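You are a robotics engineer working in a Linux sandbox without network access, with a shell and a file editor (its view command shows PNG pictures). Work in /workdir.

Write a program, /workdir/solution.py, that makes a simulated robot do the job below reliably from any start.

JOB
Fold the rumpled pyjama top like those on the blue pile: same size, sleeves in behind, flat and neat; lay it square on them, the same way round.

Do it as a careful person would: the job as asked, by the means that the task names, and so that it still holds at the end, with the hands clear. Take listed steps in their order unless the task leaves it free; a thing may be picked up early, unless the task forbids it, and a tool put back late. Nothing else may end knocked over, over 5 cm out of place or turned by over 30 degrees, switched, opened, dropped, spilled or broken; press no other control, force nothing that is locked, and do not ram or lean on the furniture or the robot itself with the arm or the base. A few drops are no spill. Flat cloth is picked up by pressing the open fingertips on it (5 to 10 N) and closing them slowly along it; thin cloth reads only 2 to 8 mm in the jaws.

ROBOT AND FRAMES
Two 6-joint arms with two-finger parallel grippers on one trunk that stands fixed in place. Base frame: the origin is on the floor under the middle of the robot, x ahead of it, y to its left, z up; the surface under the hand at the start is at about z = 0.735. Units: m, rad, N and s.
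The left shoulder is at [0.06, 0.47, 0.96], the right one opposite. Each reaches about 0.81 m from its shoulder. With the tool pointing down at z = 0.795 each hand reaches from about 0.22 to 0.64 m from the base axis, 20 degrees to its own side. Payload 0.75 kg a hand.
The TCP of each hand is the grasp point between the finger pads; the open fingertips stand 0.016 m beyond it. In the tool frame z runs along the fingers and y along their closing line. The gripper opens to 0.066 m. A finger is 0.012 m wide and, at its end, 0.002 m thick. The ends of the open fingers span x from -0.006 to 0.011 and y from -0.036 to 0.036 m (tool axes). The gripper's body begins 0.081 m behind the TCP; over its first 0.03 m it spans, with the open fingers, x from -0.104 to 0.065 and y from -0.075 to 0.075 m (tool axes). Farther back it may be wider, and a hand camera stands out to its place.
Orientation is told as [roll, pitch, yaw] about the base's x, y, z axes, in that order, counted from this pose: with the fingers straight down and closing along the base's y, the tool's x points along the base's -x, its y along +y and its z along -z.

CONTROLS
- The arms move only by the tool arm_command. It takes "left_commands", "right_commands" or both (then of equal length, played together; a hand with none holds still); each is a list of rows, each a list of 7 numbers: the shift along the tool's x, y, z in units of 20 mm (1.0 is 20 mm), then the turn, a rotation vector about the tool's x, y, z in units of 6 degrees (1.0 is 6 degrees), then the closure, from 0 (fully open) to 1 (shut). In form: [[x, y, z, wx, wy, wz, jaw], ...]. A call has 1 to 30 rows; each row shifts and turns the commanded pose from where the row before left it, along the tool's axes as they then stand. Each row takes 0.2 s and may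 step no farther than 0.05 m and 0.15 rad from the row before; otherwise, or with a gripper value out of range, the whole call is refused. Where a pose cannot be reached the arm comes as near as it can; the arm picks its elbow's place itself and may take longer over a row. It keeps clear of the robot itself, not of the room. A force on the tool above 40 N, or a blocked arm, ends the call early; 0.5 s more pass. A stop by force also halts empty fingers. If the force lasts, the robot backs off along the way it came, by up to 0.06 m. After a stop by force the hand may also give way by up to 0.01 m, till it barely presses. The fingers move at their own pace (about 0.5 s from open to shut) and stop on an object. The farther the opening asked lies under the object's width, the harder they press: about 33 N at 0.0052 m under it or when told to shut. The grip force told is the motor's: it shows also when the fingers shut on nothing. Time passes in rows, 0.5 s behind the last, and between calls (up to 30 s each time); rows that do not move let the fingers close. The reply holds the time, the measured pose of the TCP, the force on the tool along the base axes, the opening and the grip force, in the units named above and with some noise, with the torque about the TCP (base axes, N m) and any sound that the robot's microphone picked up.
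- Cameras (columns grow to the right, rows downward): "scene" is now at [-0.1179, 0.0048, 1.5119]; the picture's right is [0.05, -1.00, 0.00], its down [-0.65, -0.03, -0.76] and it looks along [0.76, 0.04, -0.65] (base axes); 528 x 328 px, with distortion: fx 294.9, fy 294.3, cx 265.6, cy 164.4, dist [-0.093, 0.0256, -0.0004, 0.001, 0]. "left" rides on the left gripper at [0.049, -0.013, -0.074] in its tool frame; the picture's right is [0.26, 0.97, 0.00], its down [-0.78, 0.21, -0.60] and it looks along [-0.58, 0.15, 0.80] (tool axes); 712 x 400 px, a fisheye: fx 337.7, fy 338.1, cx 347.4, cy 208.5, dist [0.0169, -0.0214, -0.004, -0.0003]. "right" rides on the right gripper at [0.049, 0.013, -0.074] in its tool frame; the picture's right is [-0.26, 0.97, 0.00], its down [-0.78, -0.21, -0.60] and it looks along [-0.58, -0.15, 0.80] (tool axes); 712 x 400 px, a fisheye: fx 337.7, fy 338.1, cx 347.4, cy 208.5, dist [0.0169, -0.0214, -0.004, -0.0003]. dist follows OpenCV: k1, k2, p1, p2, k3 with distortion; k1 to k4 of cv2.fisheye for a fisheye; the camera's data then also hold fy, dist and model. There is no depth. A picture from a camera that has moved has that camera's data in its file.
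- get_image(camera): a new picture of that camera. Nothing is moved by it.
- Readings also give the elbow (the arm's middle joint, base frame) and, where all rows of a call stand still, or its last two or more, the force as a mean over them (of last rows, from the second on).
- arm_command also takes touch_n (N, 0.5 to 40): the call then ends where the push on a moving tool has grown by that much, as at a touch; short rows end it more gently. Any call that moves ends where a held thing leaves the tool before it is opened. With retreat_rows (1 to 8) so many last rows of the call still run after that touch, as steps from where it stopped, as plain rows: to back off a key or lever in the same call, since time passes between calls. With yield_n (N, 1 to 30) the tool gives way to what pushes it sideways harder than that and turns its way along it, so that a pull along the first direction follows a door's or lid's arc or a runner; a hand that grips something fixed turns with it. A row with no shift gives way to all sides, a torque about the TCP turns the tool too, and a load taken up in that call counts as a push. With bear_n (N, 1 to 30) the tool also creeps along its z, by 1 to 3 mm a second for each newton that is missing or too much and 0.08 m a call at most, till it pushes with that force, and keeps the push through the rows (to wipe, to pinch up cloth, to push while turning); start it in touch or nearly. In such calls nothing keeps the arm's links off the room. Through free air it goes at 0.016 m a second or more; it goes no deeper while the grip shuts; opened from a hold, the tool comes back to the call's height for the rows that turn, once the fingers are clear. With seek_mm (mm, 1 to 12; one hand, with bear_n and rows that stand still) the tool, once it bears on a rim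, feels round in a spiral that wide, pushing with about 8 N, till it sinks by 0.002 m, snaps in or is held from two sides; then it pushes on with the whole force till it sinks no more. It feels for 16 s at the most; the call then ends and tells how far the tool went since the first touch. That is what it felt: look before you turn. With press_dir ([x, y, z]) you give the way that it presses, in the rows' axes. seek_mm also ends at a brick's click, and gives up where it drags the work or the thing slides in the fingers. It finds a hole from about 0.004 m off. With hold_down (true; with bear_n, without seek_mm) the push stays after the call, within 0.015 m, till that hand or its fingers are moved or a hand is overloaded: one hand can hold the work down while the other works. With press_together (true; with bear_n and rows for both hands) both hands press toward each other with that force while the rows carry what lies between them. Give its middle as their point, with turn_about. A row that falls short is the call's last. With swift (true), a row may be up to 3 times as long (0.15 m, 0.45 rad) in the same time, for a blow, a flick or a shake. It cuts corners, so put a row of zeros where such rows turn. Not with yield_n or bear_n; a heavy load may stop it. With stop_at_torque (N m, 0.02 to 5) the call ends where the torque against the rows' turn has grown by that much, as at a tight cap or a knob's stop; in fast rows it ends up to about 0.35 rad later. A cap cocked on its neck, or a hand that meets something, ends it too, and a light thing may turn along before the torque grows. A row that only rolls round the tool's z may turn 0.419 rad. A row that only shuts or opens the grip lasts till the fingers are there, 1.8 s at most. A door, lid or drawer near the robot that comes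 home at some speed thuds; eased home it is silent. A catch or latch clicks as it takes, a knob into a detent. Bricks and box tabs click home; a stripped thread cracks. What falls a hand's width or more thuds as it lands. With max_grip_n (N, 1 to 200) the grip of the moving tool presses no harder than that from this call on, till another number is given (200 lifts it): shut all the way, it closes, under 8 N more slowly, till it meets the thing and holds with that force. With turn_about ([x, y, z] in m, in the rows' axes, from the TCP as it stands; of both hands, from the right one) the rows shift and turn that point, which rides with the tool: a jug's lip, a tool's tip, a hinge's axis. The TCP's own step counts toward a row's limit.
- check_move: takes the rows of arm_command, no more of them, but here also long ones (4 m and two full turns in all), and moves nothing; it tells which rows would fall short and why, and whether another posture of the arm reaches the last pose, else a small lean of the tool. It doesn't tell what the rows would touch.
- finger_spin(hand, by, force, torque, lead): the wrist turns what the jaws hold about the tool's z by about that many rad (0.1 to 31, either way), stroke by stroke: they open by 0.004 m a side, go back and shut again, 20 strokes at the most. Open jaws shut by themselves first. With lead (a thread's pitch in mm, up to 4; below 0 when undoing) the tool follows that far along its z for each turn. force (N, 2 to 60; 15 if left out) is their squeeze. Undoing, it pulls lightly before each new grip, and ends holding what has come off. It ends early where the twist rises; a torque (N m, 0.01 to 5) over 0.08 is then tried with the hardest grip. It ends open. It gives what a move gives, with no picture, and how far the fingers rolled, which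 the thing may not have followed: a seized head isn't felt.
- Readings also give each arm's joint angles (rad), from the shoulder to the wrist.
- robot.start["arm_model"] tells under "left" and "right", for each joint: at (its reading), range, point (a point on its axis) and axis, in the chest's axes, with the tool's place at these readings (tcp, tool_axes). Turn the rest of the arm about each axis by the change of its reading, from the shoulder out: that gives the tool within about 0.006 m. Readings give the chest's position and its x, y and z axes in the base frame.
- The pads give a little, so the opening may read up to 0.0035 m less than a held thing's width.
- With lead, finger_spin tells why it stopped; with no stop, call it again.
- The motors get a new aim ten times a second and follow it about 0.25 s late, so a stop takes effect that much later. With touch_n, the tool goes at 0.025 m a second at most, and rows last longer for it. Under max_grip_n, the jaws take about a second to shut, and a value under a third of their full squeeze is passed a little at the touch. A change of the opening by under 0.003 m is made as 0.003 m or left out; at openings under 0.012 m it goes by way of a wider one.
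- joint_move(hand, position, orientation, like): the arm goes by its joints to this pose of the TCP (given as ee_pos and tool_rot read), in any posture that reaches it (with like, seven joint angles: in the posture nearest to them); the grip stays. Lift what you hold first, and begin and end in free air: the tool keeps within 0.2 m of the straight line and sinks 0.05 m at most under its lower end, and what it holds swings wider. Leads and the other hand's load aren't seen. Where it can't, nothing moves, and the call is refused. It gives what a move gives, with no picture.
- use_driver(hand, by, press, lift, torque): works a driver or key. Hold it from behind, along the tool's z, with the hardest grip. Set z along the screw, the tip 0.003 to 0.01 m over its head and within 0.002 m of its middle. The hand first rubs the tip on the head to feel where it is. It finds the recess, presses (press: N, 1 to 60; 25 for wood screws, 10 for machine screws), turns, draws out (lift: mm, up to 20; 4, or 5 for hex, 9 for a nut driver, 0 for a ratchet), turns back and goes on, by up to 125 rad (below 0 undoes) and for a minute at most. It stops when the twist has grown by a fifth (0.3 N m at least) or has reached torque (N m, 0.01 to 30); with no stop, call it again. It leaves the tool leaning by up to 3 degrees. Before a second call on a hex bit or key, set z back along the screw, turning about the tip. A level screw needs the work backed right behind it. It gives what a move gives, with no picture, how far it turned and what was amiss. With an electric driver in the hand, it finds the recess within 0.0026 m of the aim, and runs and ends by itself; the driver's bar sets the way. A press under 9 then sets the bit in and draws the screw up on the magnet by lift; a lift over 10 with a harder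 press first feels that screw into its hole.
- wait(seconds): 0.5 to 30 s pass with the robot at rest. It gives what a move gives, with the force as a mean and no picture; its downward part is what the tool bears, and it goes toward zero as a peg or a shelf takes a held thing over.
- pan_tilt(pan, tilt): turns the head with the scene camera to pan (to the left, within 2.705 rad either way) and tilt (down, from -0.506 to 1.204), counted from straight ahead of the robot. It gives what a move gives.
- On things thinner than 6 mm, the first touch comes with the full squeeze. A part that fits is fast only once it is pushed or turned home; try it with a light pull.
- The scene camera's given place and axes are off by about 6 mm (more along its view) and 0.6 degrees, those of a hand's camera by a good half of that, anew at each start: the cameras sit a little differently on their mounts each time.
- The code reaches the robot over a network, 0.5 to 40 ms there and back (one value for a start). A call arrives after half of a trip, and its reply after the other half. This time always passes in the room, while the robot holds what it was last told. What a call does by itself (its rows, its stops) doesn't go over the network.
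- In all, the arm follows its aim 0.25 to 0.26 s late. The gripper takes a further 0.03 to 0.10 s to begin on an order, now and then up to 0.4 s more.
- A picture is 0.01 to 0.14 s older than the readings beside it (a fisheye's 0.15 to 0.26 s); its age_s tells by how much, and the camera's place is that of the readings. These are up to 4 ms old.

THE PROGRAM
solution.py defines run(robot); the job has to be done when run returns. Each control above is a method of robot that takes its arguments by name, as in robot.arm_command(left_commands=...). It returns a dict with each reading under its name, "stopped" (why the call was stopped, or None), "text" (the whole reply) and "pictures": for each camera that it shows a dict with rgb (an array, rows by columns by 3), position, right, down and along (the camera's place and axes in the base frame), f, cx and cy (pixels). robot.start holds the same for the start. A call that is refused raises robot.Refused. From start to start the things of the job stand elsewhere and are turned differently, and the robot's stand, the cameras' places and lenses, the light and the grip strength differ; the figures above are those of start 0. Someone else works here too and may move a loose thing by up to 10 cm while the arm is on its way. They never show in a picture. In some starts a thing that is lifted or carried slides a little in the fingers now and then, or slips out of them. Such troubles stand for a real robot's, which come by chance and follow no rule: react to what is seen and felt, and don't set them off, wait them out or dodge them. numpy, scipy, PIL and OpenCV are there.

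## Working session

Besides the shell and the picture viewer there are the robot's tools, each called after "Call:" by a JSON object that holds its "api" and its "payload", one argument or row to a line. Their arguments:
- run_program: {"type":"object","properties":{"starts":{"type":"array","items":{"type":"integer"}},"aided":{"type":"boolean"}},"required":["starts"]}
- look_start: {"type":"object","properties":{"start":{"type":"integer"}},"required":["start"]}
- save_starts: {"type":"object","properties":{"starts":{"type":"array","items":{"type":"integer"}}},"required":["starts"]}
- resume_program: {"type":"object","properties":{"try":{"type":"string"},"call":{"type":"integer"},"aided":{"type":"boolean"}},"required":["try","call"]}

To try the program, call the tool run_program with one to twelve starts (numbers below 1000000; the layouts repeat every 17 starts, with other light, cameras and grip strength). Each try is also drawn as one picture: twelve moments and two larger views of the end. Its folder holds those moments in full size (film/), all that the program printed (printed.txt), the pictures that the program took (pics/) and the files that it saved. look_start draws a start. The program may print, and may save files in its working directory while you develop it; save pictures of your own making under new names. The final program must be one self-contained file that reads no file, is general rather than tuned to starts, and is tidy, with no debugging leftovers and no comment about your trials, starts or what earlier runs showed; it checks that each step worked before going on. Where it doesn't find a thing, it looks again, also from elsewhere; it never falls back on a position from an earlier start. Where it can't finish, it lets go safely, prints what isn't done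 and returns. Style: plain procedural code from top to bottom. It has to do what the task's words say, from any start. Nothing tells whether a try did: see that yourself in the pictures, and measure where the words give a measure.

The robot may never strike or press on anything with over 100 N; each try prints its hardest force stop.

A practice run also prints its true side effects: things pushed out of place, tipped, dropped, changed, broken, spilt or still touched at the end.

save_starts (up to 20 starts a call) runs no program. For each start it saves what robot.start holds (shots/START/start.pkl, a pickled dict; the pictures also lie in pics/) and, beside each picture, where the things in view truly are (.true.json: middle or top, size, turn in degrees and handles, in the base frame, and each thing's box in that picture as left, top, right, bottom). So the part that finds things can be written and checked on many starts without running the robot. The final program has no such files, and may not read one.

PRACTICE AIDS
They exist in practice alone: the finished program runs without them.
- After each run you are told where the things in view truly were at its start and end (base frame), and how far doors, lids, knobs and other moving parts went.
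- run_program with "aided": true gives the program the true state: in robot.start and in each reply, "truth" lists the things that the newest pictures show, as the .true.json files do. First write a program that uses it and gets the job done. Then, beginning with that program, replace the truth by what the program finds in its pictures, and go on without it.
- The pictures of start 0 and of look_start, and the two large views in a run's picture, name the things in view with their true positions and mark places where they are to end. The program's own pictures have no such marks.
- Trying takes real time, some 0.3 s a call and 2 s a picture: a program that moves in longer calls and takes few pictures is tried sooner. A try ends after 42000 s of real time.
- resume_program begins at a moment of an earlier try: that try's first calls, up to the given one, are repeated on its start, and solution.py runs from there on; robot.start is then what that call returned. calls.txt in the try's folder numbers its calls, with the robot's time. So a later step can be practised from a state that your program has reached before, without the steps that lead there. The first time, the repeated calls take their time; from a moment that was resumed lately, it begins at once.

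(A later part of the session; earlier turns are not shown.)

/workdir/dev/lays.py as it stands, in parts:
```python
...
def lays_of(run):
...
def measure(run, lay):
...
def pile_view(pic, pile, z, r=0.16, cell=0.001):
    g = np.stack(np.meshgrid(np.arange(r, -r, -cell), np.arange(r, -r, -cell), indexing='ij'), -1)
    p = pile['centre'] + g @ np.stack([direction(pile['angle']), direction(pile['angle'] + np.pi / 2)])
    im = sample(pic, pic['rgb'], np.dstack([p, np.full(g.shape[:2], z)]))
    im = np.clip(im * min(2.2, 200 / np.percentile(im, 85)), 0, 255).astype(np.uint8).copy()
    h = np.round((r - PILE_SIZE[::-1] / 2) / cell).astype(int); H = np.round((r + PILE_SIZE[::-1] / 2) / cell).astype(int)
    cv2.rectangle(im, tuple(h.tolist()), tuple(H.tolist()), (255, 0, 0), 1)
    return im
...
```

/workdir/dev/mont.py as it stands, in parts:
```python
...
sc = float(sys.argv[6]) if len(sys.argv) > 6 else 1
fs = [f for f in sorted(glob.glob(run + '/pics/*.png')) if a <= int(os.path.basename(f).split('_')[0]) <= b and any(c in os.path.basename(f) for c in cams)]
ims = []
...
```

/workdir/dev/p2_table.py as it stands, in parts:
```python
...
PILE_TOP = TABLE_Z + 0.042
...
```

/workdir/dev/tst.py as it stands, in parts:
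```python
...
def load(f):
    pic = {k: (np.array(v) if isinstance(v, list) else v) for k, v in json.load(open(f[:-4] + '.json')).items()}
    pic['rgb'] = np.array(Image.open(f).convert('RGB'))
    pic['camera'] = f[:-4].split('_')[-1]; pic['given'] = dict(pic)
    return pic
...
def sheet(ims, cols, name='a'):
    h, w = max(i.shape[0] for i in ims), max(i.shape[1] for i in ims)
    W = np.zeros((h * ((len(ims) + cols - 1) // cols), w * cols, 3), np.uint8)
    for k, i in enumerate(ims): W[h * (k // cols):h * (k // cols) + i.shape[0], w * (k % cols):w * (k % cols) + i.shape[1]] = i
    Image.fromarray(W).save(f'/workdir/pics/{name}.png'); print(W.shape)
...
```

View /workdir/pics/a.png

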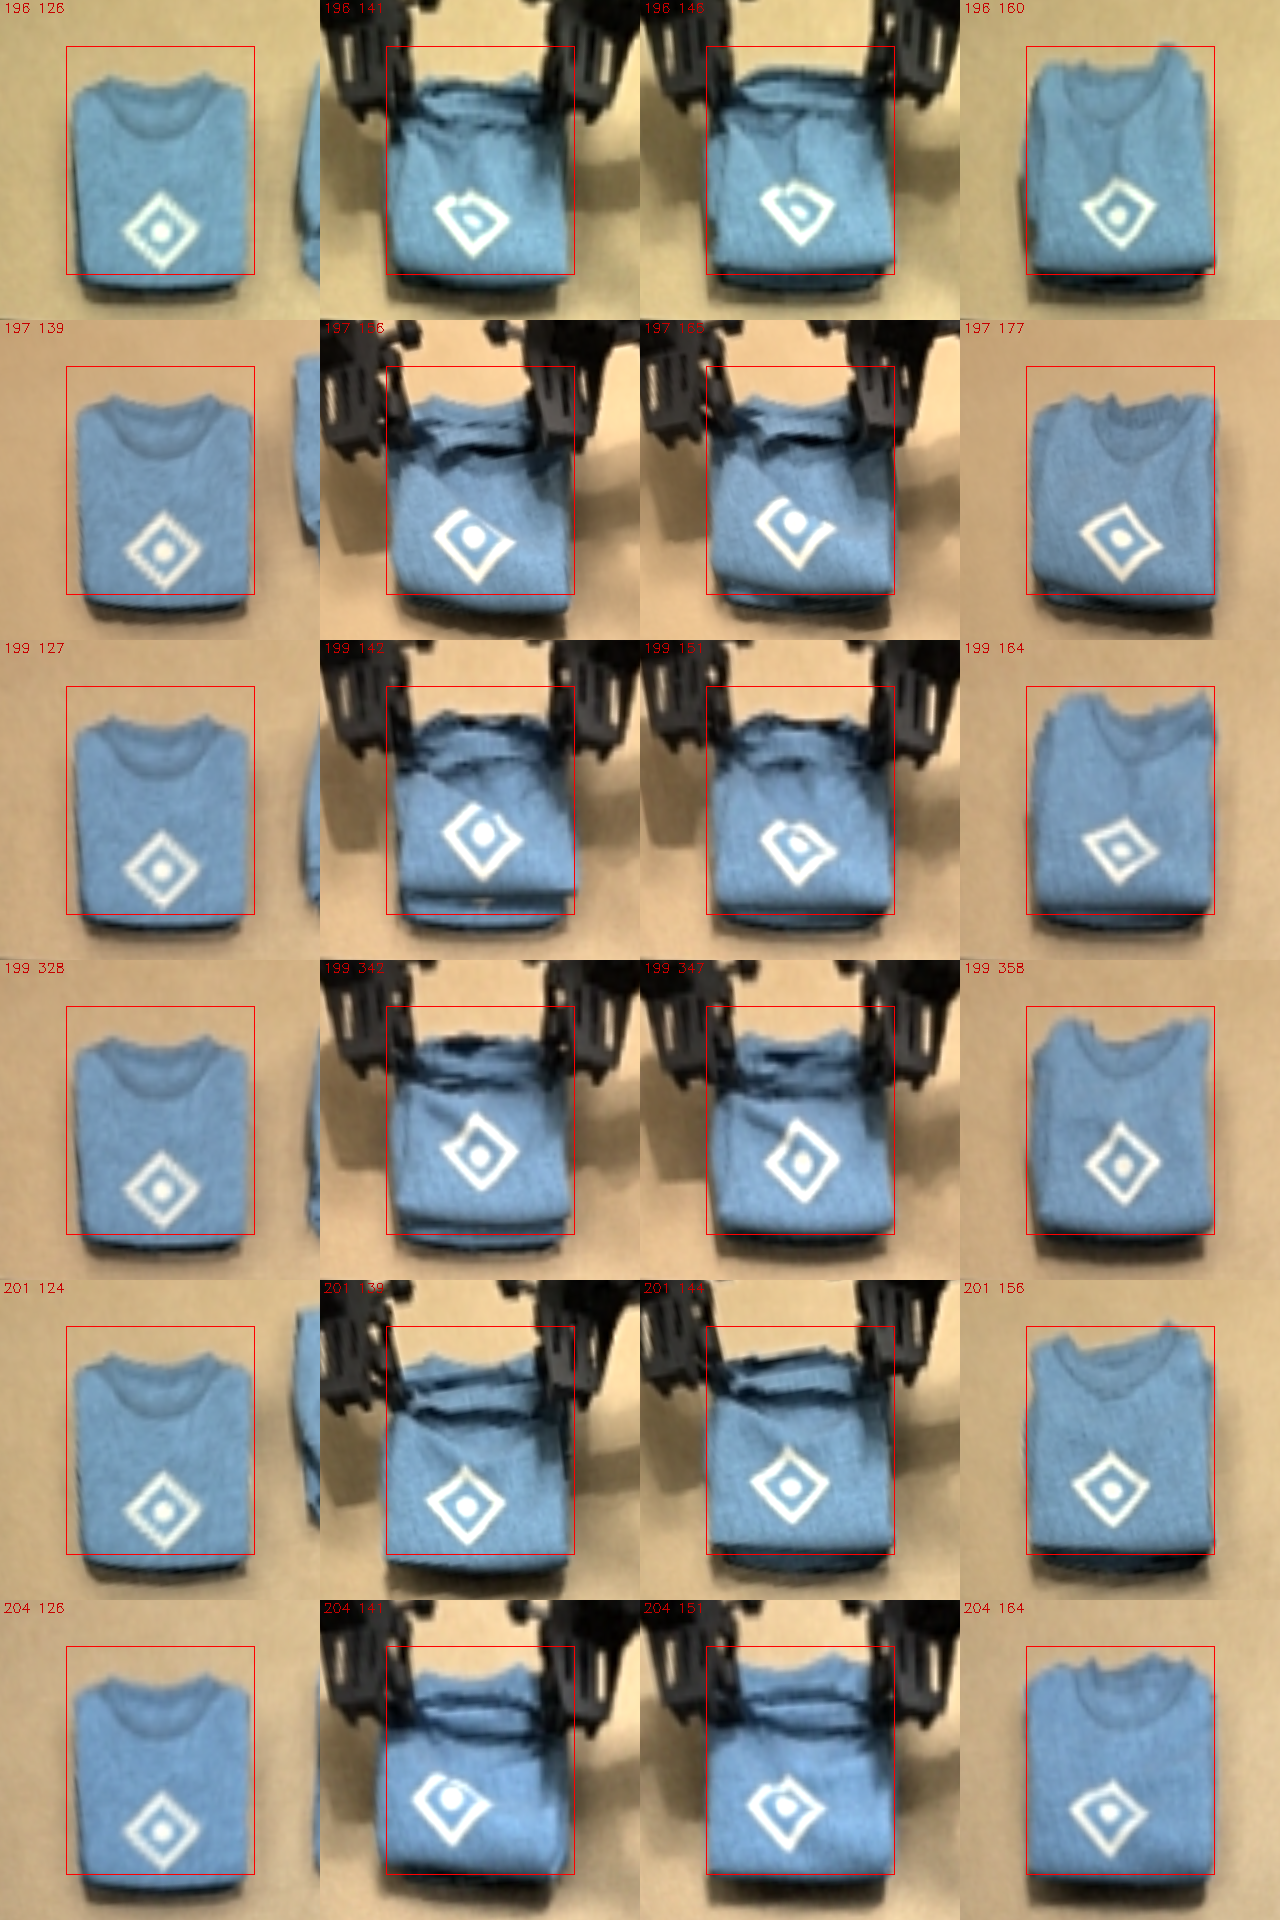

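```bash
cd /workdir/dev; ls ../runs/053_start204/pics/*.png | sed -n 124,166p | xargs -n1 basename | tr '\n' ' '; sed -n 105,135p ../runs/053_start204/calls.txt; cat > /tmp/v.py <<'E'
from lays import *
run='/workdir/runs/053_start204'
lay=lays_of(run)[0]; m=measure(run,lay)
ims=[]
for f in sorted(glob.glob(run+'/pics/*.png')):
    n=int(os.path.basename(f)[:3])
    if 126<=n<=152:
        if 'scene' in f: im=cv2.resize(pile_view(load(f),m['pile'],PILE_TOP,r=0.2),(300,300)); im=np.hstack([im,np.zeros((300,150,3),np.uint8)])
        else: im=cv2.resize(load(f)['rgb'][:,56:656],(450,300))
        im=im.copy(); cv2.putText(im,os.path.basename(f),(3,14),0,0.5,(255,0,0)); ims.append(im)
sheet(ims,4)
E
PYTHONPATH=. python3 /tmp/v.py
```

```text
105 177.8 s arm_command
106 177.8 s get_image
107 182.8 s arm_command
108 182.8 s get_image
109 182.8 s get_image
110 184.1 s arm_command
111 188.2 s arm_command
112 192.0 s arm_command
113 193.3 s arm_command
114 193.4 s get_image
115 195.0 s arm_command
116 198.2 s arm_command
117 198.9 s arm_command
118 202.4 s arm_command
119 203.2 s arm_command
120 203.2 s get_image
121 206.6 s arm_command
122 207.3 s arm_command
123 210.9 s arm_command
124 211.6 s arm_command
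125 211.7 s get_image
126 215.0 s arm_command
127 215.8 s arm_command
128 219.3 s arm_command
129 220.1 s arm_command
130 220.1 s get_image
131 222.8 s arm_command
132 223.9 s arm_command
133 227.6 s arm_command
134 231.6 s arm_command
135 232.3 s arm_commandbasename: missing operand
Try 'basename --help' for more information.
Traceback (most recent call last):
  File "/tmp/v.py", line 1, in <module>
    from lays import *
  File "/workdir/dev/lays.py", line 2, in <module>
    from tst import *
  File "/workdir/dev/tst.py", line 1, in <module>
    import sys, json, glob, pickle, numpy as np, cv2
ModuleNotFoundError: No module named 'cv2'
```

View /workdir/pics/a.png

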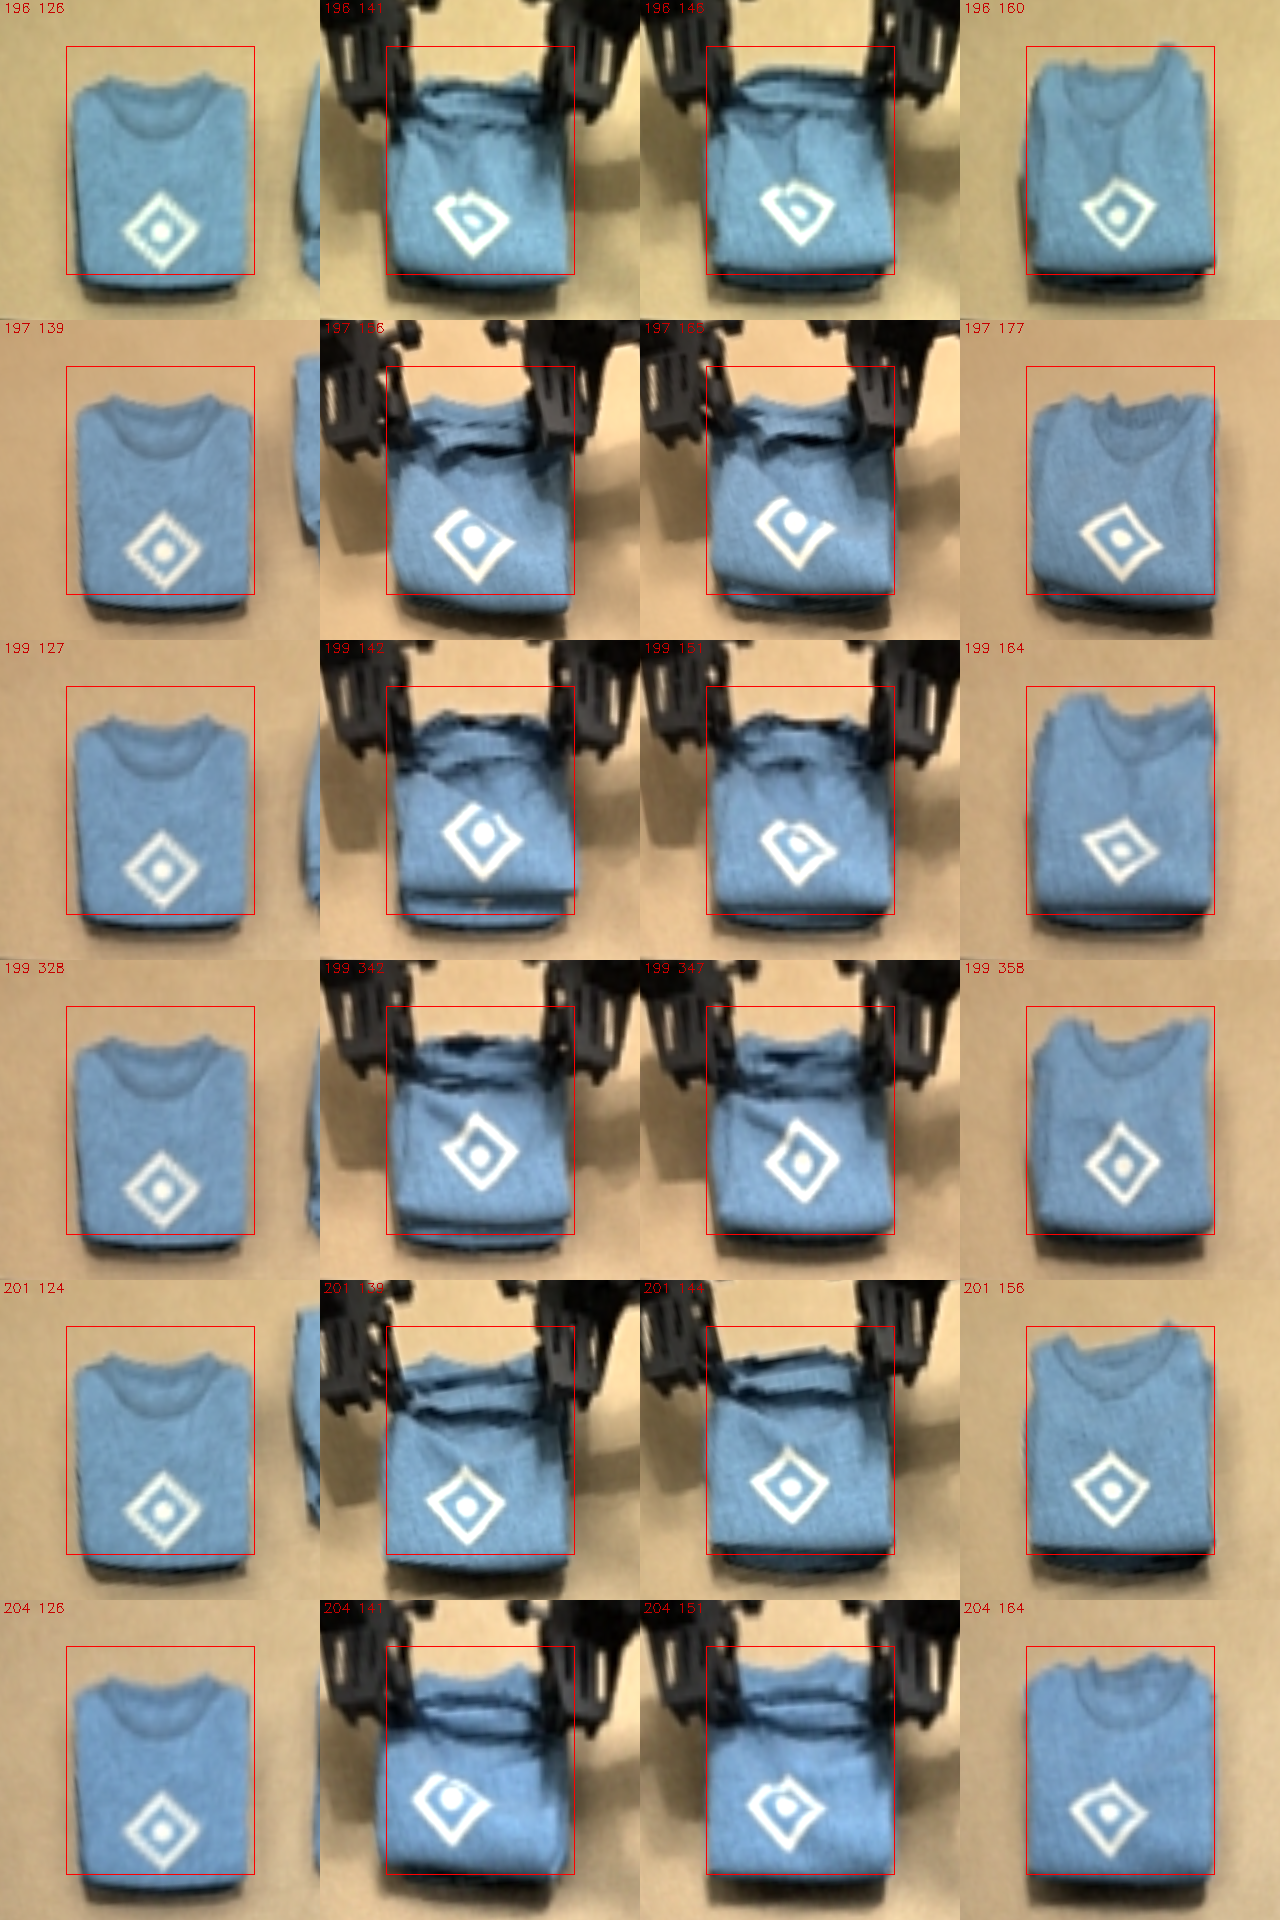

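```bash
cd /workdir/dev; cat build.sh xr.py xt.py xv.py hooks.py x17.py; grep -n "def pile_top" -A4 p2_table.py; grep -n "def outline_of" -A22 p2_table.py; grep -n "def locate_pile" -A25 p2_table.py;  grep -n "def find_pile" -A40 p2_table.py; grep -n "def tip_pose" -A22 p4_pinch.py
```

```text
#!/bin/bash
cd /workdir/dev; cat p[0-8]_*.py "$@" hooks.py > ../solution.py; python3 -m py_compile ../solution.py


def resume(robot, src=None, jaws=(0.0, 0.0)):
    state.clear()
    try:
        state.update(_pickle.load(open(f'/workdir/runs/{src}/state.pkl', 'rb')))
    except Exception as e:
        print('no state', e)
        state.update(cast={}, edge=0.25)
    state.update(robot=robot, reading=robot.start, aim={}, ways={h: np.zeros(2) for h in HANDS}, jaw=dict(zip(HANDS, jaws)))
    state.setdefault('home', None); state.setdefault('stacked', False)
    state.pop('head', None)
    for hand in HANDS:
        aim_as_measured(hand)
    if not state['cast']:
        for c in ('scene',) + HANDS: learn_table_colour(picture(c))
def corners():
    table_picture()
    return np.array(state['truth']['own_corners'])[:, :2]
def away(hands=HANDS):
    follow({h: (place(h) + 0.1 * UP, angles_of(h)) for h in hands}, {h: (np.array([0.36, SIDE[h] * 0.36, 1.02]), tilted(0.2), 0.0) for h in hands})
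def carry(goals, height):
    """fingertips to the spots at that height, keeping the tool's yaw"""
    leg = {}
    for h, spot in goals.items():
        closing = heading(tool_axes(h, *state['aim'][h])[:, 1])
        ang = pinch_angles(h, spot, closing, angles_of(h)[2])
        if ang is None: ang = angles_of(h)
        leg[h] = (over(h, spot, ang, height), ang)
    return leg


TRACE = ['pick_heap', 'lowest_from_hand', 'find_lowest', 'take_lowest', 'shake_out', 'lay_out', 'draw_over', 'spread', 'lift_packet', 'find_again', 'pinch', 'find_packet', 'turn_over', 'fold_side', 'fold_hem_over', 'lay_on_pile', 'slide', 'return_pile']
def note_view(hands=()):
    picture('scene')
    for h in hands: picture(h)
def tell(fit):
    note('fit', f"{fit['score']:.2f}", fit['nape'], round(np.degrees(fit['angle'])), fit['scale'], ' '.join(f'{k[0][:3]}{k[1]}:{v:.1f}' for k, v in sorted(fit['shows'].items())), 'lane', np.array(state['lane']), 'mount', state['mount'])
import os as _os
def ticket(variants):
    for k in range(100):
        try:
            _os.mkdir(f'/tmp/tickets/{k}'); break
        except FileExistsError: pass
        except Exception as e:
            print('ticket', e); k = 0; break
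    print('variant', k, variants[k % len(variants)])
    return variants[k % len(variants)]
def inspect():
    c = state['pile']['centre']
    p = at(c - 0.13 * direction(arm_heading('left', c)), 0.99)
    follow({'left': (p, tilted(0.0), 0.0)}, rest=1); picture('left')
    park()
def true_state(label):
    state.pop('truth', None); turn_head(0.1, 0.85)
    picture('scene')
    if 'truth' not in state: return
    T = state['truth']; p = max(state['true_pile'], key=lambda p: p['centre'][2])
    a = np.radians(p['yaw'] + 90); A = np.array([[np.cos(a), np.sin(a)], [-np.sin(a), np.cos(a)]])
    f = lambda q: np.round(np.append(A @ (np.array(q[:2]) - p['centre'][:2]), q[2] - 0.777) * 1000).astype(int).tolist()
    note('TRUE', label, 'centre', f(T['centre']), 'top', round((T['top_z'] - 0.777) * 1000), 'corners', sorted(f(c) for c in T['corners']), 'neck', f(T['neck']), 'hem', f(T['own_corners'][0]), f(T['own_corners'][1]), T['lies_open'])
def side_view(c=None):
    c = state['pile']['centre'] if c is None else c
    p = np.array([c[0] - 0.075, c[1] - 0.19, 0.805])
    follow({'right': (p + 0.12 * UP, tilted(0.9), 0.0)}, {'right': (p, tilted(0.9), 0.0)}, rest=1); picture('right')
    rise(['right'], 0.12)
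PATIENCE = 1100; REDO_TIME = 400


# ======== dev hooks
import time as _time, pickle as _pickle
_LOG = open('log.txt', 'w')
_T0 = _time.time()
np.set_printoptions(precision=3, suppress=True, linewidth=220)
def note(*a):
    print(f"{state['reading']['t']:6.1f} {_time.time()-_T0:5.0f}", *a, file=_LOG, flush=True)
def _short(v):
    if isinstance(v, np.ndarray): return str(v) if v.size < 10 else f'<{v.shape}>'
    if isinstance(v, dict): return '<pic>' if 'rgb' in v else '{' + ', '.join(f'{k}:{_short(x)}' for k, x in v.items()) + '}'
    if isinstance(v, (list, tuple)): return '(' + ', '.join(_short(x) for x in v[:8]) + ')'
    if isinstance(v, (float, np.floating)): return f'{v:.3f}'
    return str(v)
def _trace(name):
    f = globals()[name]
    def g(*a, **k):
        r = f(*a, **k)
        note('<', name, _short(a)[:150], '->', _short(r)[:400])
        return r
    globals()[name] = g
class _Spy:
    def __init__(self, robot): self.robot, self.start, self.Refused, self.n = robot, robot.start, robot.Refused, 0
    def __getattr__(self, name):
        def call(**k):
            r = getattr(self.robot, name)(**k); self.n += 1
            if name == 'get_image':
                T = [t for t in r.get('truth', []) if 'rumpled py' in t['name']]
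                if T: state['truth'] = T[0]
                P = [t for t in r.get('truth', []) if t['name'].startswith('folded py')]
                if P: state['true_pile'] = P
                import glob, os
                last = sorted(glob.glob('pics/*' + k['camera'] + '.png'))[-1:]
                note(f'  #{self.n} pic', [os.path.basename(x)[:-4] for x in last], *([T[0].get('own_corners'), T[0].get('neck'), T[0].get('lies_open')] if T else []), *(['pile'] + [(*t['centre'], t['yaw'] + 90) for t in P] if k['camera'] == 'scene' else []))
            elif name == 'arm_command':
                s = ''
                for h in HANDS:
                    if h + '_commands' in k:
                        p = np.array(r[h + '_ee_pos'])
                        s += f" {h[0]}{p} e{np.round((p - state['aim'][h][0]) * 1000)} F{np.round(r[h + '_contact_force'])} w{r[h + '_width'] * 1000:.1f} q4={r[h + '_joint angles'][4]:.1f}"
                extra = [l for l in r['text'].split('\n') if not l.startswith(('left_', 'right_', 'chest', 'head', 't:', 'left joints', 'right joints', 'stops so'))]
                state['reading'] = r
                note(f'  #{self.n}', len(next(v for q, v in k.items() if 'commands' in q)), s, *(['!!'] + extra if extra else []))
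            return r
        return call
_run = run
def run(robot):
    for n in TRACE: _trace(n)
    try:
        _run(_Spy(robot))
    except Exception:
        import traceback
        note(traceback.format_exc()); print('EXC', traceback.format_exc().splitlines()[-1][:150])
    finally:
        _pickle.dump({k: v for k, v in state.items() if k != 'robot'}, open('state.pkl', 'wb'))


def pat():
    pile = state["pile"]
    along = direction(pile["angle"])

    def pose(way, aside, height):
        spot = pile["centre"] + way * along + aside * direction(pile["angle"] + np.pi / 2)
        return (*tip_pose("left", spot, PILE_TOP - TABLE_Z + height, pile["angle"], (0.0, 0.0)), 0.0)
    follow({"left": pose(-0.08, 0.04, 0.12)})
    for aside in (0.042, 0.0, -0.042):
        follow({"left": pose(-0.08, aside, 0.06)}, {"left": pose(-0.08, aside, 0.012)}, step=0.025)
        play({"left": [pose(-0.08, aside, 0.012)] * 5}, bear_n=6.0)
        rise(["left"], 0.06)


_lies_square = lies_square
def lies_square():
    ok = _lies_square()
    true_state('smoothed'); side_view(); park()
    pat(); park(); true_state('patted'); side_view()
    return ok
13:def pile_top():
14-    return PILE_TOP + THICKNESS * state["stacked"]
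15-
16-
17-def table_picture(pan=0.1):
84:def outline_of(pic, box, top):
85-    """How far the pile and what lies on it reach from the box's middle lines: ahead, left, back and right."""
86-    mask = cloth_map(pic, top - 0.004)[0] & cloth_map(pic, TABLE_Z + 0.012)[0]
87-    labels, _ = ndimage.label(ndimage.binary_opening(mask, np.ones((3, 3))))
88-    mask = mask & (labels == labels.flat[np.linalg.norm(MAP_XY - box["centre"], axis=-1).argmin()])
89-    return np.array([[way_out(mask, box["centre"] + step * direction(angle + np.pi / 2), angle) for step in steps]
90-                     for angle, steps in zip(box["angle"] + np.arange(4) * np.pi / 2, OUTLINE_STEPS)])
91-
92-
93-def fitted_to_outline(pic, pile):
94-    """The pile's place taken from its edges, where these are all in view."""
95-    for _ in range(2):
96-        reach = outline_of(pic, pile, pile_top())
97-        ahead, left, back, right = reach.mean(axis=1)
98-        size = np.array([ahead + back + NECKLINE, left + right])
99-        if (np.abs(size - SEEN_SIZE) > 0.03).any():
100-            break
101-        turn = np.mean([np.polyfit(steps, side, 1)[0] for steps, side in zip(OUTLINE_STEPS[1:], reach[1:])])
102-        shift = ((ahead + NECKLINE - back) * direction(pile["angle"])
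103-                 + (left - right) * direction(pile["angle"] + np.pi / 2))
104-        pile = dict(pile, centre=pile["centre"] + shift / 2, angle=pile["angle"] - turn, size=size)
105-    return pile
106-
128:def locate_pile(pic):
129-    """Look for the pile near its last place, then anywhere; True if it was found."""
130-    for near in (state["pile"], None):
131-        pile = find_pile(pic, near)
132-        note('pile', pile)
133-        if pile["score"] > (0.6 if state["stacked"] else 0.8):
134-            state["pile"] = fitted_to_outline(pic, pile)
135-            note('fine', state["pile"])
136-            return True
137-    return False
138-
139-
140-def view_of(pic, thickness=0.004):
141-    """The outline of the loose top in a picture of the table, and its print; None if it doesn't show."""
142-    z = TABLE_Z + 0.001 + thickness / 2
143-    mask, blue = cloth_map(pic, TABLE_Z + thickness)
144-    mask &= cloth_map(pic, TABLE_Z + 0.002)[0]
145-    hidden = pile_shadow(pic, state["pile"], z, 0.012)
146-    mask = largest(ndimage.binary_opening(mask & ~hidden, np.ones((3, 3))))
147-    if mask.sum() * CELL ** 2 < 0.008:
148-        return None
149-    return {"pic": pic, "mask": mask, "print": print_map(mask, blue), "hidden": hidden, "z": z}
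150-
151-
152-def second_look(view):
153-    """A new picture from where the view was taken, to be laid over it."""
53:def find_pile(pic, near=None):
54-    """Middle of the pile's top and the heading of its collar: a blue rectangle with the print on one half."""
55-    mask, blue = cloth_map(pic, pile_top())
56-    layers = [layer[::2, ::2].astype(np.float32) for layer in (mask, print_map(mask, blue))]
57-    grid = np.stack(np.meshgrid(*[np.arange(-45, 46) * 2 * CELL] * 2, indexing="ij"), axis=-1)
58-    best = (-np.inf,)
59-    angles, allowed = np.radians(np.arange(0, 360, 5)), 1.0
60-    if near:
61-        angles = near["angle"] + np.radians(np.arange(-30, 31, 1.5))
62-        allowed = np.linalg.norm(MAP_XY[::2, ::2] - near["centre"], axis=-1) < 0.12
63-    for angle in angles:
64-        along, across = box_coordinates(0.0, angle, grid)
65-        outside = beyond_folded_top(along, across)
66-        rim, band = (outside < 0) & (outside > -0.025), (outside > 0.008) & (outside < 0.03)
67-        spot = np.abs(along + 0.05) + np.abs(across) < 0.05
68-        kernels = rim / rim.sum() - band / band.sum(), spot / spot.sum()
69-        score = allowed * sum(cv2.filter2D(layer, -1, kernel.astype(np.float32), borderType=cv2.BORDER_CONSTANT)
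70-                              for layer, kernel in zip(layers, kernels))
71-        row, column = np.unravel_index(score.argmax(), score.shape)
72-        best = max(best, (score.max(), MAP_X[2 * row], MAP_Y[2 * column], wrap(angle)))
73-    centre = np.array(best[1:3])        # the pile's flanks, which show too, draw this toward the camera
74-    return {"score": best[0], "centre": centre + 0.013 * unit(centre - pic["position"][:2]), "angle": best[3]}
75-
76-
77-def way_out(mask, inner, angle):
78-    """How far it is from a spot on the cloth to its outline, along a heading."""
79-    along, across = box_coordinates(inner, angle, MAP_XY[mask])
80-    ways = np.linspace(-0.012, 0.012, 5)
81-    return np.median([np.max(along[np.abs(across - way) < 0.003], initial=-0.1) for way in ways])
82-
83-
84-def outline_of(pic, box, top):
85-    """How far the pile and what lies on it reach from the box's middle lines: ahead, left, back and right."""
86-    mask = cloth_map(pic, top - 0.004)[0] & cloth_map(pic, TABLE_Z + 0.012)[0]
87-    labels, _ = ndimage.label(ndimage.binary_opening(mask, np.ones((3, 3))))
88-    mask = mask & (labels == labels.flat[np.linalg.norm(MAP_XY - box["centre"], axis=-1).argmin()])
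89-    return np.array([[way_out(mask, box["centre"] + step * direction(angle + np.pi / 2), angle) for step in steps]
90-                     for angle, steps in zip(box["angle"] + np.arange(4) * np.pi / 2, OUTLINE_STEPS)])
91-
92-
93-def fitted_to_outline(pic, pile):
11:def tip_pose(hand, spot, height, yaw, lean):
12-    """The pose that puts the fingertips at this height over the spot, leaning more than asked if it has to."""
13-    tips, lean = at(spot, TABLE_Z + height), np.array(lean, float)
14-    point = tips + FINGERTIP[2] * UP
15-    while (unit(lean) @ direction(arm_heading(hand, tips)) > 0.65 and np.linalg.norm(lean) < 0.8 + 2 * height
16-           and posture(hand, point, *leaning(hand, tips, yaw, lean)[:2])[0] < 0):
17-        lean += 0.02 * unit(lean)
18-    angles = within_reach(hand, point, leaning(hand, tips, yaw, lean))[1]
19-    return tips - tool_axes(hand, tips, angles) @ FINGERTIP, angles
20-
21-
22-def plan_grip(hand, spot, closing, opening, leeway, facing=None, dip=0.0):
23-    """The most upright grip that closes along a heading, its fingertip on that side lower by `dip`; or None."""
24-    point, radial = at(spot, TABLE_Z + 0.035), arm_heading(hand, spot)
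25-    facing, least = (radial, 0.0) if facing is None else (facing, APART)
26-    grips = []
27-    for miss in np.linspace(-leeway, leeway, 11):
28-        yaw, out = facing + wrap(2 * (closing + miss + np.pi / 2 - facing)) / 2, direction(closing + miss)
29-        for pitch in np.arange(least, 0.81, 0.02) if np.cos(yaw - radial) > 0 else -np.arange(least, 0.55, 0.02):
30-            lean = pitch * direction(yaw) - dip * out
31-            angles = leaning(hand, point, yaw, lean)
32-            if posture(hand, point, *angles[:2])[0] > 0.008 and abs(angles[2]) < MOST_ROLL:
33-                grips.append({"spot": np.array(spot), "yaw": yaw, "lean": lean, "out": out, "dip": dip,
```

```bash
cd /workdir/dev; cp /tmp/v.py v1.py; python3 v1.py; sed -n 1,52p p2_table.py; sed -n 33,200p p4_pinch.py
```

```text
(600, 1800, 3)


# ---------------------------------------------------------------- the table and the pile

PILE_SIZE = np.array([0.229, 0.189])    # along and across a folded top
SEEN_SIZE = np.array([0.212, 0.177])    # the same between the edges that the camera makes out
NECKLINE = 0.012                        # from the tips of the collar to the mean of that edge
OUTLINE_STEPS = np.outer([0.06, 0.075, 0.06, 0.075], np.linspace(-1, 1, 7))
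PILE_TOP = TABLE_Z + 0.042
THICKNESS = 0.013                       # of the freshly folded top


def pile_top():
    return PILE_TOP + THICKNESS * state["stacked"]


def table_picture(pan=0.1):
    turn_head(pan, 0.85)
    return picture("scene")


def cloth_map(pic, z):
    """Where the plane at height z looks blue, prints and creases included."""
    points = map_points(z)
    blue = sample(pic, blueness(pic), points)
    sure = ndimage.binary_opening(blue > 0.72, np.ones((3, 3))) & (MAP_XY[..., 0] > state.get("edge", 0.0) - 0.03)
    mask = ndimage.binary_dilation(sure, iterations=6, mask=blue > 0.52)
    holes, count = ndimage.label(ndimage.binary_fill_holes(mask) & ~mask)
    small = np.bincount(holes.ravel()) < 0.007 / CELL ** 2
    return mask | (small[holes] & (holes > 0)), blue


def print_map(mask, blue):
    """The pale print within the cloth."""
    return ndimage.binary_erosion(mask, iterations=5) & (blue < 0.62)


def find_front_edge(pic):
    red, _, light = (sample(pic, layer, map_points(TABLE_Z))[:, 140:330] for layer in hues(pic))
    bare = (np.abs(red - state["cast"]["scene"][0]) < 0.2) & (light > 0.5 * np.median(light))
    return MAP_X[np.argmax(bare.mean(axis=1) > 0.5)]


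def box_coordinates(centre, angle, points=MAP_XY):
    offset = points - centre
    return offset @ direction(angle), offset @ direction(angle + np.pi / 2)


def beyond_folded_top(along, across):
    return np.maximum(np.abs(along) - PILE_SIZE[0] / 2, np.abs(across) - PILE_SIZE[1] / 2)


                grips.append({"spot": np.array(spot), "yaw": yaw, "lean": lean, "out": out, "dip": dip,
                              "opening": opening, "cost": pitch ** 2 + miss ** 2})
                break
    return min(grips, key=lambda grip: grip["cost"], default=None)


def plan_edge_grip(hand, inner, out, opening, leeway, facing=None, dip=0.0):
    """A grip with one fingertip on the inner spot and the other beyond the cloth's edge, toward the heading `out`."""
    grip = plan_grip(hand, inner + opening / 2 * direction(out), out, opening, leeway, facing, dip)
    return grip and dict(grip, spot=inner + opening / 2 * grip["out"], inner=inner)


def grip_pose(hand, grip, height, shift=0.0):
    return tip_pose(hand, grip["spot"] + shift, height, grip["yaw"], grip["lean"])


def find_again(pic, view, spot, expected=(0.0, 0.0), span=35):
    """How far from its place in the view a picture shows the cloth around a spot (within span mm of the expected)."""
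    wide = np.stack(np.meshgrid(*[np.arange(-85 - span, 86 + span) * 0.001] * 2, indexing="ij"), axis=-1)
    near = wide[span:-span, span:-span]
    points = np.dstack([spot + expected + near, np.full(near.shape[:2], view["z"])])
    blue = sample(pic, blueness(pic), points)
    usable = (sample(pic, lit_pixels(pic), points) > 0.9) & (points[..., 0] > state["edge"] + 0.01)
    usable &= lookup(ndimage.binary_dilation(view["hidden"], iterations=8), points[..., :2]) < 0.5
    seen = usable * ((blue > 0.6) * 1.0 - (blue < 0.25)) * np.exp(-(near ** 2).sum(axis=-1) / 0.08 ** 2)
    known = np.clip(lookup(depth_in(view["mask"]), spot + wide) / 0.004, -1, 1)
    shifts = wide[85:-85, 85:-85]
    score = cv2.matchTemplate(known.astype(np.float32), seen.astype(np.float32), cv2.TM_CCORR)
    score -= 300 * ((shifts / (0.001 * span)) ** 2).sum(axis=-1)
    best = np.unravel_index(score.argmax(), score.shape)
    return expected - shifts[best] if score[best] > 0.75 * np.abs(seen).sum() else None


def hover(grips, view):
    """Bring the hands over their spots and correct these with the hands' own cameras; False if the cloth has moved."""
    follow({hand: (*grip_pose(hand, grip, 0.13), closure(grip["opening"])) for hand, grip in grips.items()},
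           {hand: grip_pose(hand, grip, 0.045) for hand, grip in grips.items()}, rest=1)
    offsets = {hand: find_again(picture(hand), view, grip["spot"]) for hand, grip in grips.items()}
    if any(offset is None for offset in offsets.values()):
        return False
    steep = [hand for hand, grip in grips.items() if np.linalg.norm(grip["lean"]) < 0.38]
    for hand, grip in grips.items():
        grip["offset"] = offsets[hand]
        if hand not in steep:       # a shallow view counts for less
            grip["offset"] = 0.3 * offsets[hand] + 0.6 * sum(offsets[other] for other in steep)
        add_sighting(view["pic"], at(grip["spot"], view["z"]), at(grip["spot"] + grip["offset"], view["z"]))
        grip["spot"] = grip["spot"] + grip["offset"]
    take_bearings(grips)
    return True


def closing_pose(hand, grip, z, share):
    """The pose with this share of the opening left. To scoop, only the outer fingertip moves, along the table."""
    scoop, half = grip.get("scoop", 0.0), grip["opening"] / 2
    dip = grip["dip"] + scoop * (1 - share)
    shift = -PRESS_DRIFT * direction(arm_heading(hand, grip["spot"])) - (scoop > 0) * (1 - share) * half * grip["out"]
    height = z - TABLE_Z - half * (grip["dip"] - share * dip)
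    return tip_pose(hand, grip["spot"] + shift, height, grip["yaw"], grip["lean"] - (dip - grip["dip"]) * grip["out"])


def scooping(grips):
    return any("scoop" in grip for grip in grips.values())


def set_down(grips, z):
    """Set the open fingertips down on cloth at height z."""
    follow(*[{hand: (*closing_pose(hand, grip, z + height, 1.0), closure(grip["opening"]))
              for hand, grip in grips.items()} for height in (0.028, -0.001)], step=0.016)


def press_and_close(grips, z):
    """Press the fingertips on the cloth and close them slowly."""
    steps, force = (9, 5.0) if scooping(grips) else (6, 7.0)
    paths = {hand: [] for hand in grips}
    for row, share in enumerate([1.0] * 4 + [*np.linspace(1, 0.3 * 6 / steps, steps), 0.0]):
        for hand, grip in grips.items():
            point, angles = closing_pose(hand, grip, z - 0.001, share)
            wiggle = WIGGLE * measured(hand)[1][:, 0] * (share < 1 and row % 2)
            paths[hand].append((point + wiggle, angles, closure(share * grip["opening"])))
    down = unit(sum(-measured(hand)[1][2] for hand in grips))
    if not play(paths, bear_n=force, press_dir=[float(v) for v in down]):
        if state["reading"]["stopped"] and len(grips) > 1:
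            follow({hand: (place(hand) + 0.01 * UP, angles_of(hand), closure(grip["opening"]))
                    for hand, grip in grips.items()})
        else:
            set_jaws(grips, 1.0)


def pinch(grips, view, wanted=TWO_LAYERS, needed=0.0006):
    """Pinch the cloth, again where less than wanted is caught; let go and rise if it is still less than needed."""
    if None not in grips.values() and hover(grips, view):
        set_down(grips, view["z"])
        for some in [{hand: grip} for hand, grip in grips.items()] if scooping(grips) else [grips]:
            press_and_close(some, view["z"])
        for hand, grip in grips.items():
            for _ in range(1 + scooping(grips)):
                if holding(hand, wanted):
                    break
                follow({hand: (place(hand) + 0.003 * UP, angles_of(hand), min(state["jaw"][hand], closure(0.015)))})
                if "inward" in grip:
                    grip.update(spot=grip["spot"] + grip["inward"], inner=grip["inner"] + grip["inward"])
                set_down({hand: grip}, view["z"])
                press_and_close({hand: grip}, view["z"])
        if all(holding(hand, needed) for hand in grips):
            for hand, grip in grips.items():
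                grip["spot"] = (measured(hand)[0] + measured(hand)[1] @ FINGERTIP)[:2]
            return True
    let_go(grips)
    return False


def wipe_off(ways, length):
    """Open the leading finger away from the held ends and draw the other over them, which lays them out; then rise."""
    def pose(hand, ahead, up, opening):
        point, angles = within_reach(hand, place(hand) + at(ahead * ways[hand], up), angles_of(hand))
        slope = abs(tool_axes(hand, point, angles)[2, 1])
        return point + slope * (opening - 0.02) / 2 * UP, angles, closure(opening)
    steps = (0.002, 0.0, 0.02), (0.004, 0.0, 0.022), (0.026, 0.002, 0.05), (length, 0.012, 0.05)
    follow(*[{hand: pose(hand, *step) for hand in ways} for step in steps], step=0.014)
    rise(ways, 0.08)
```

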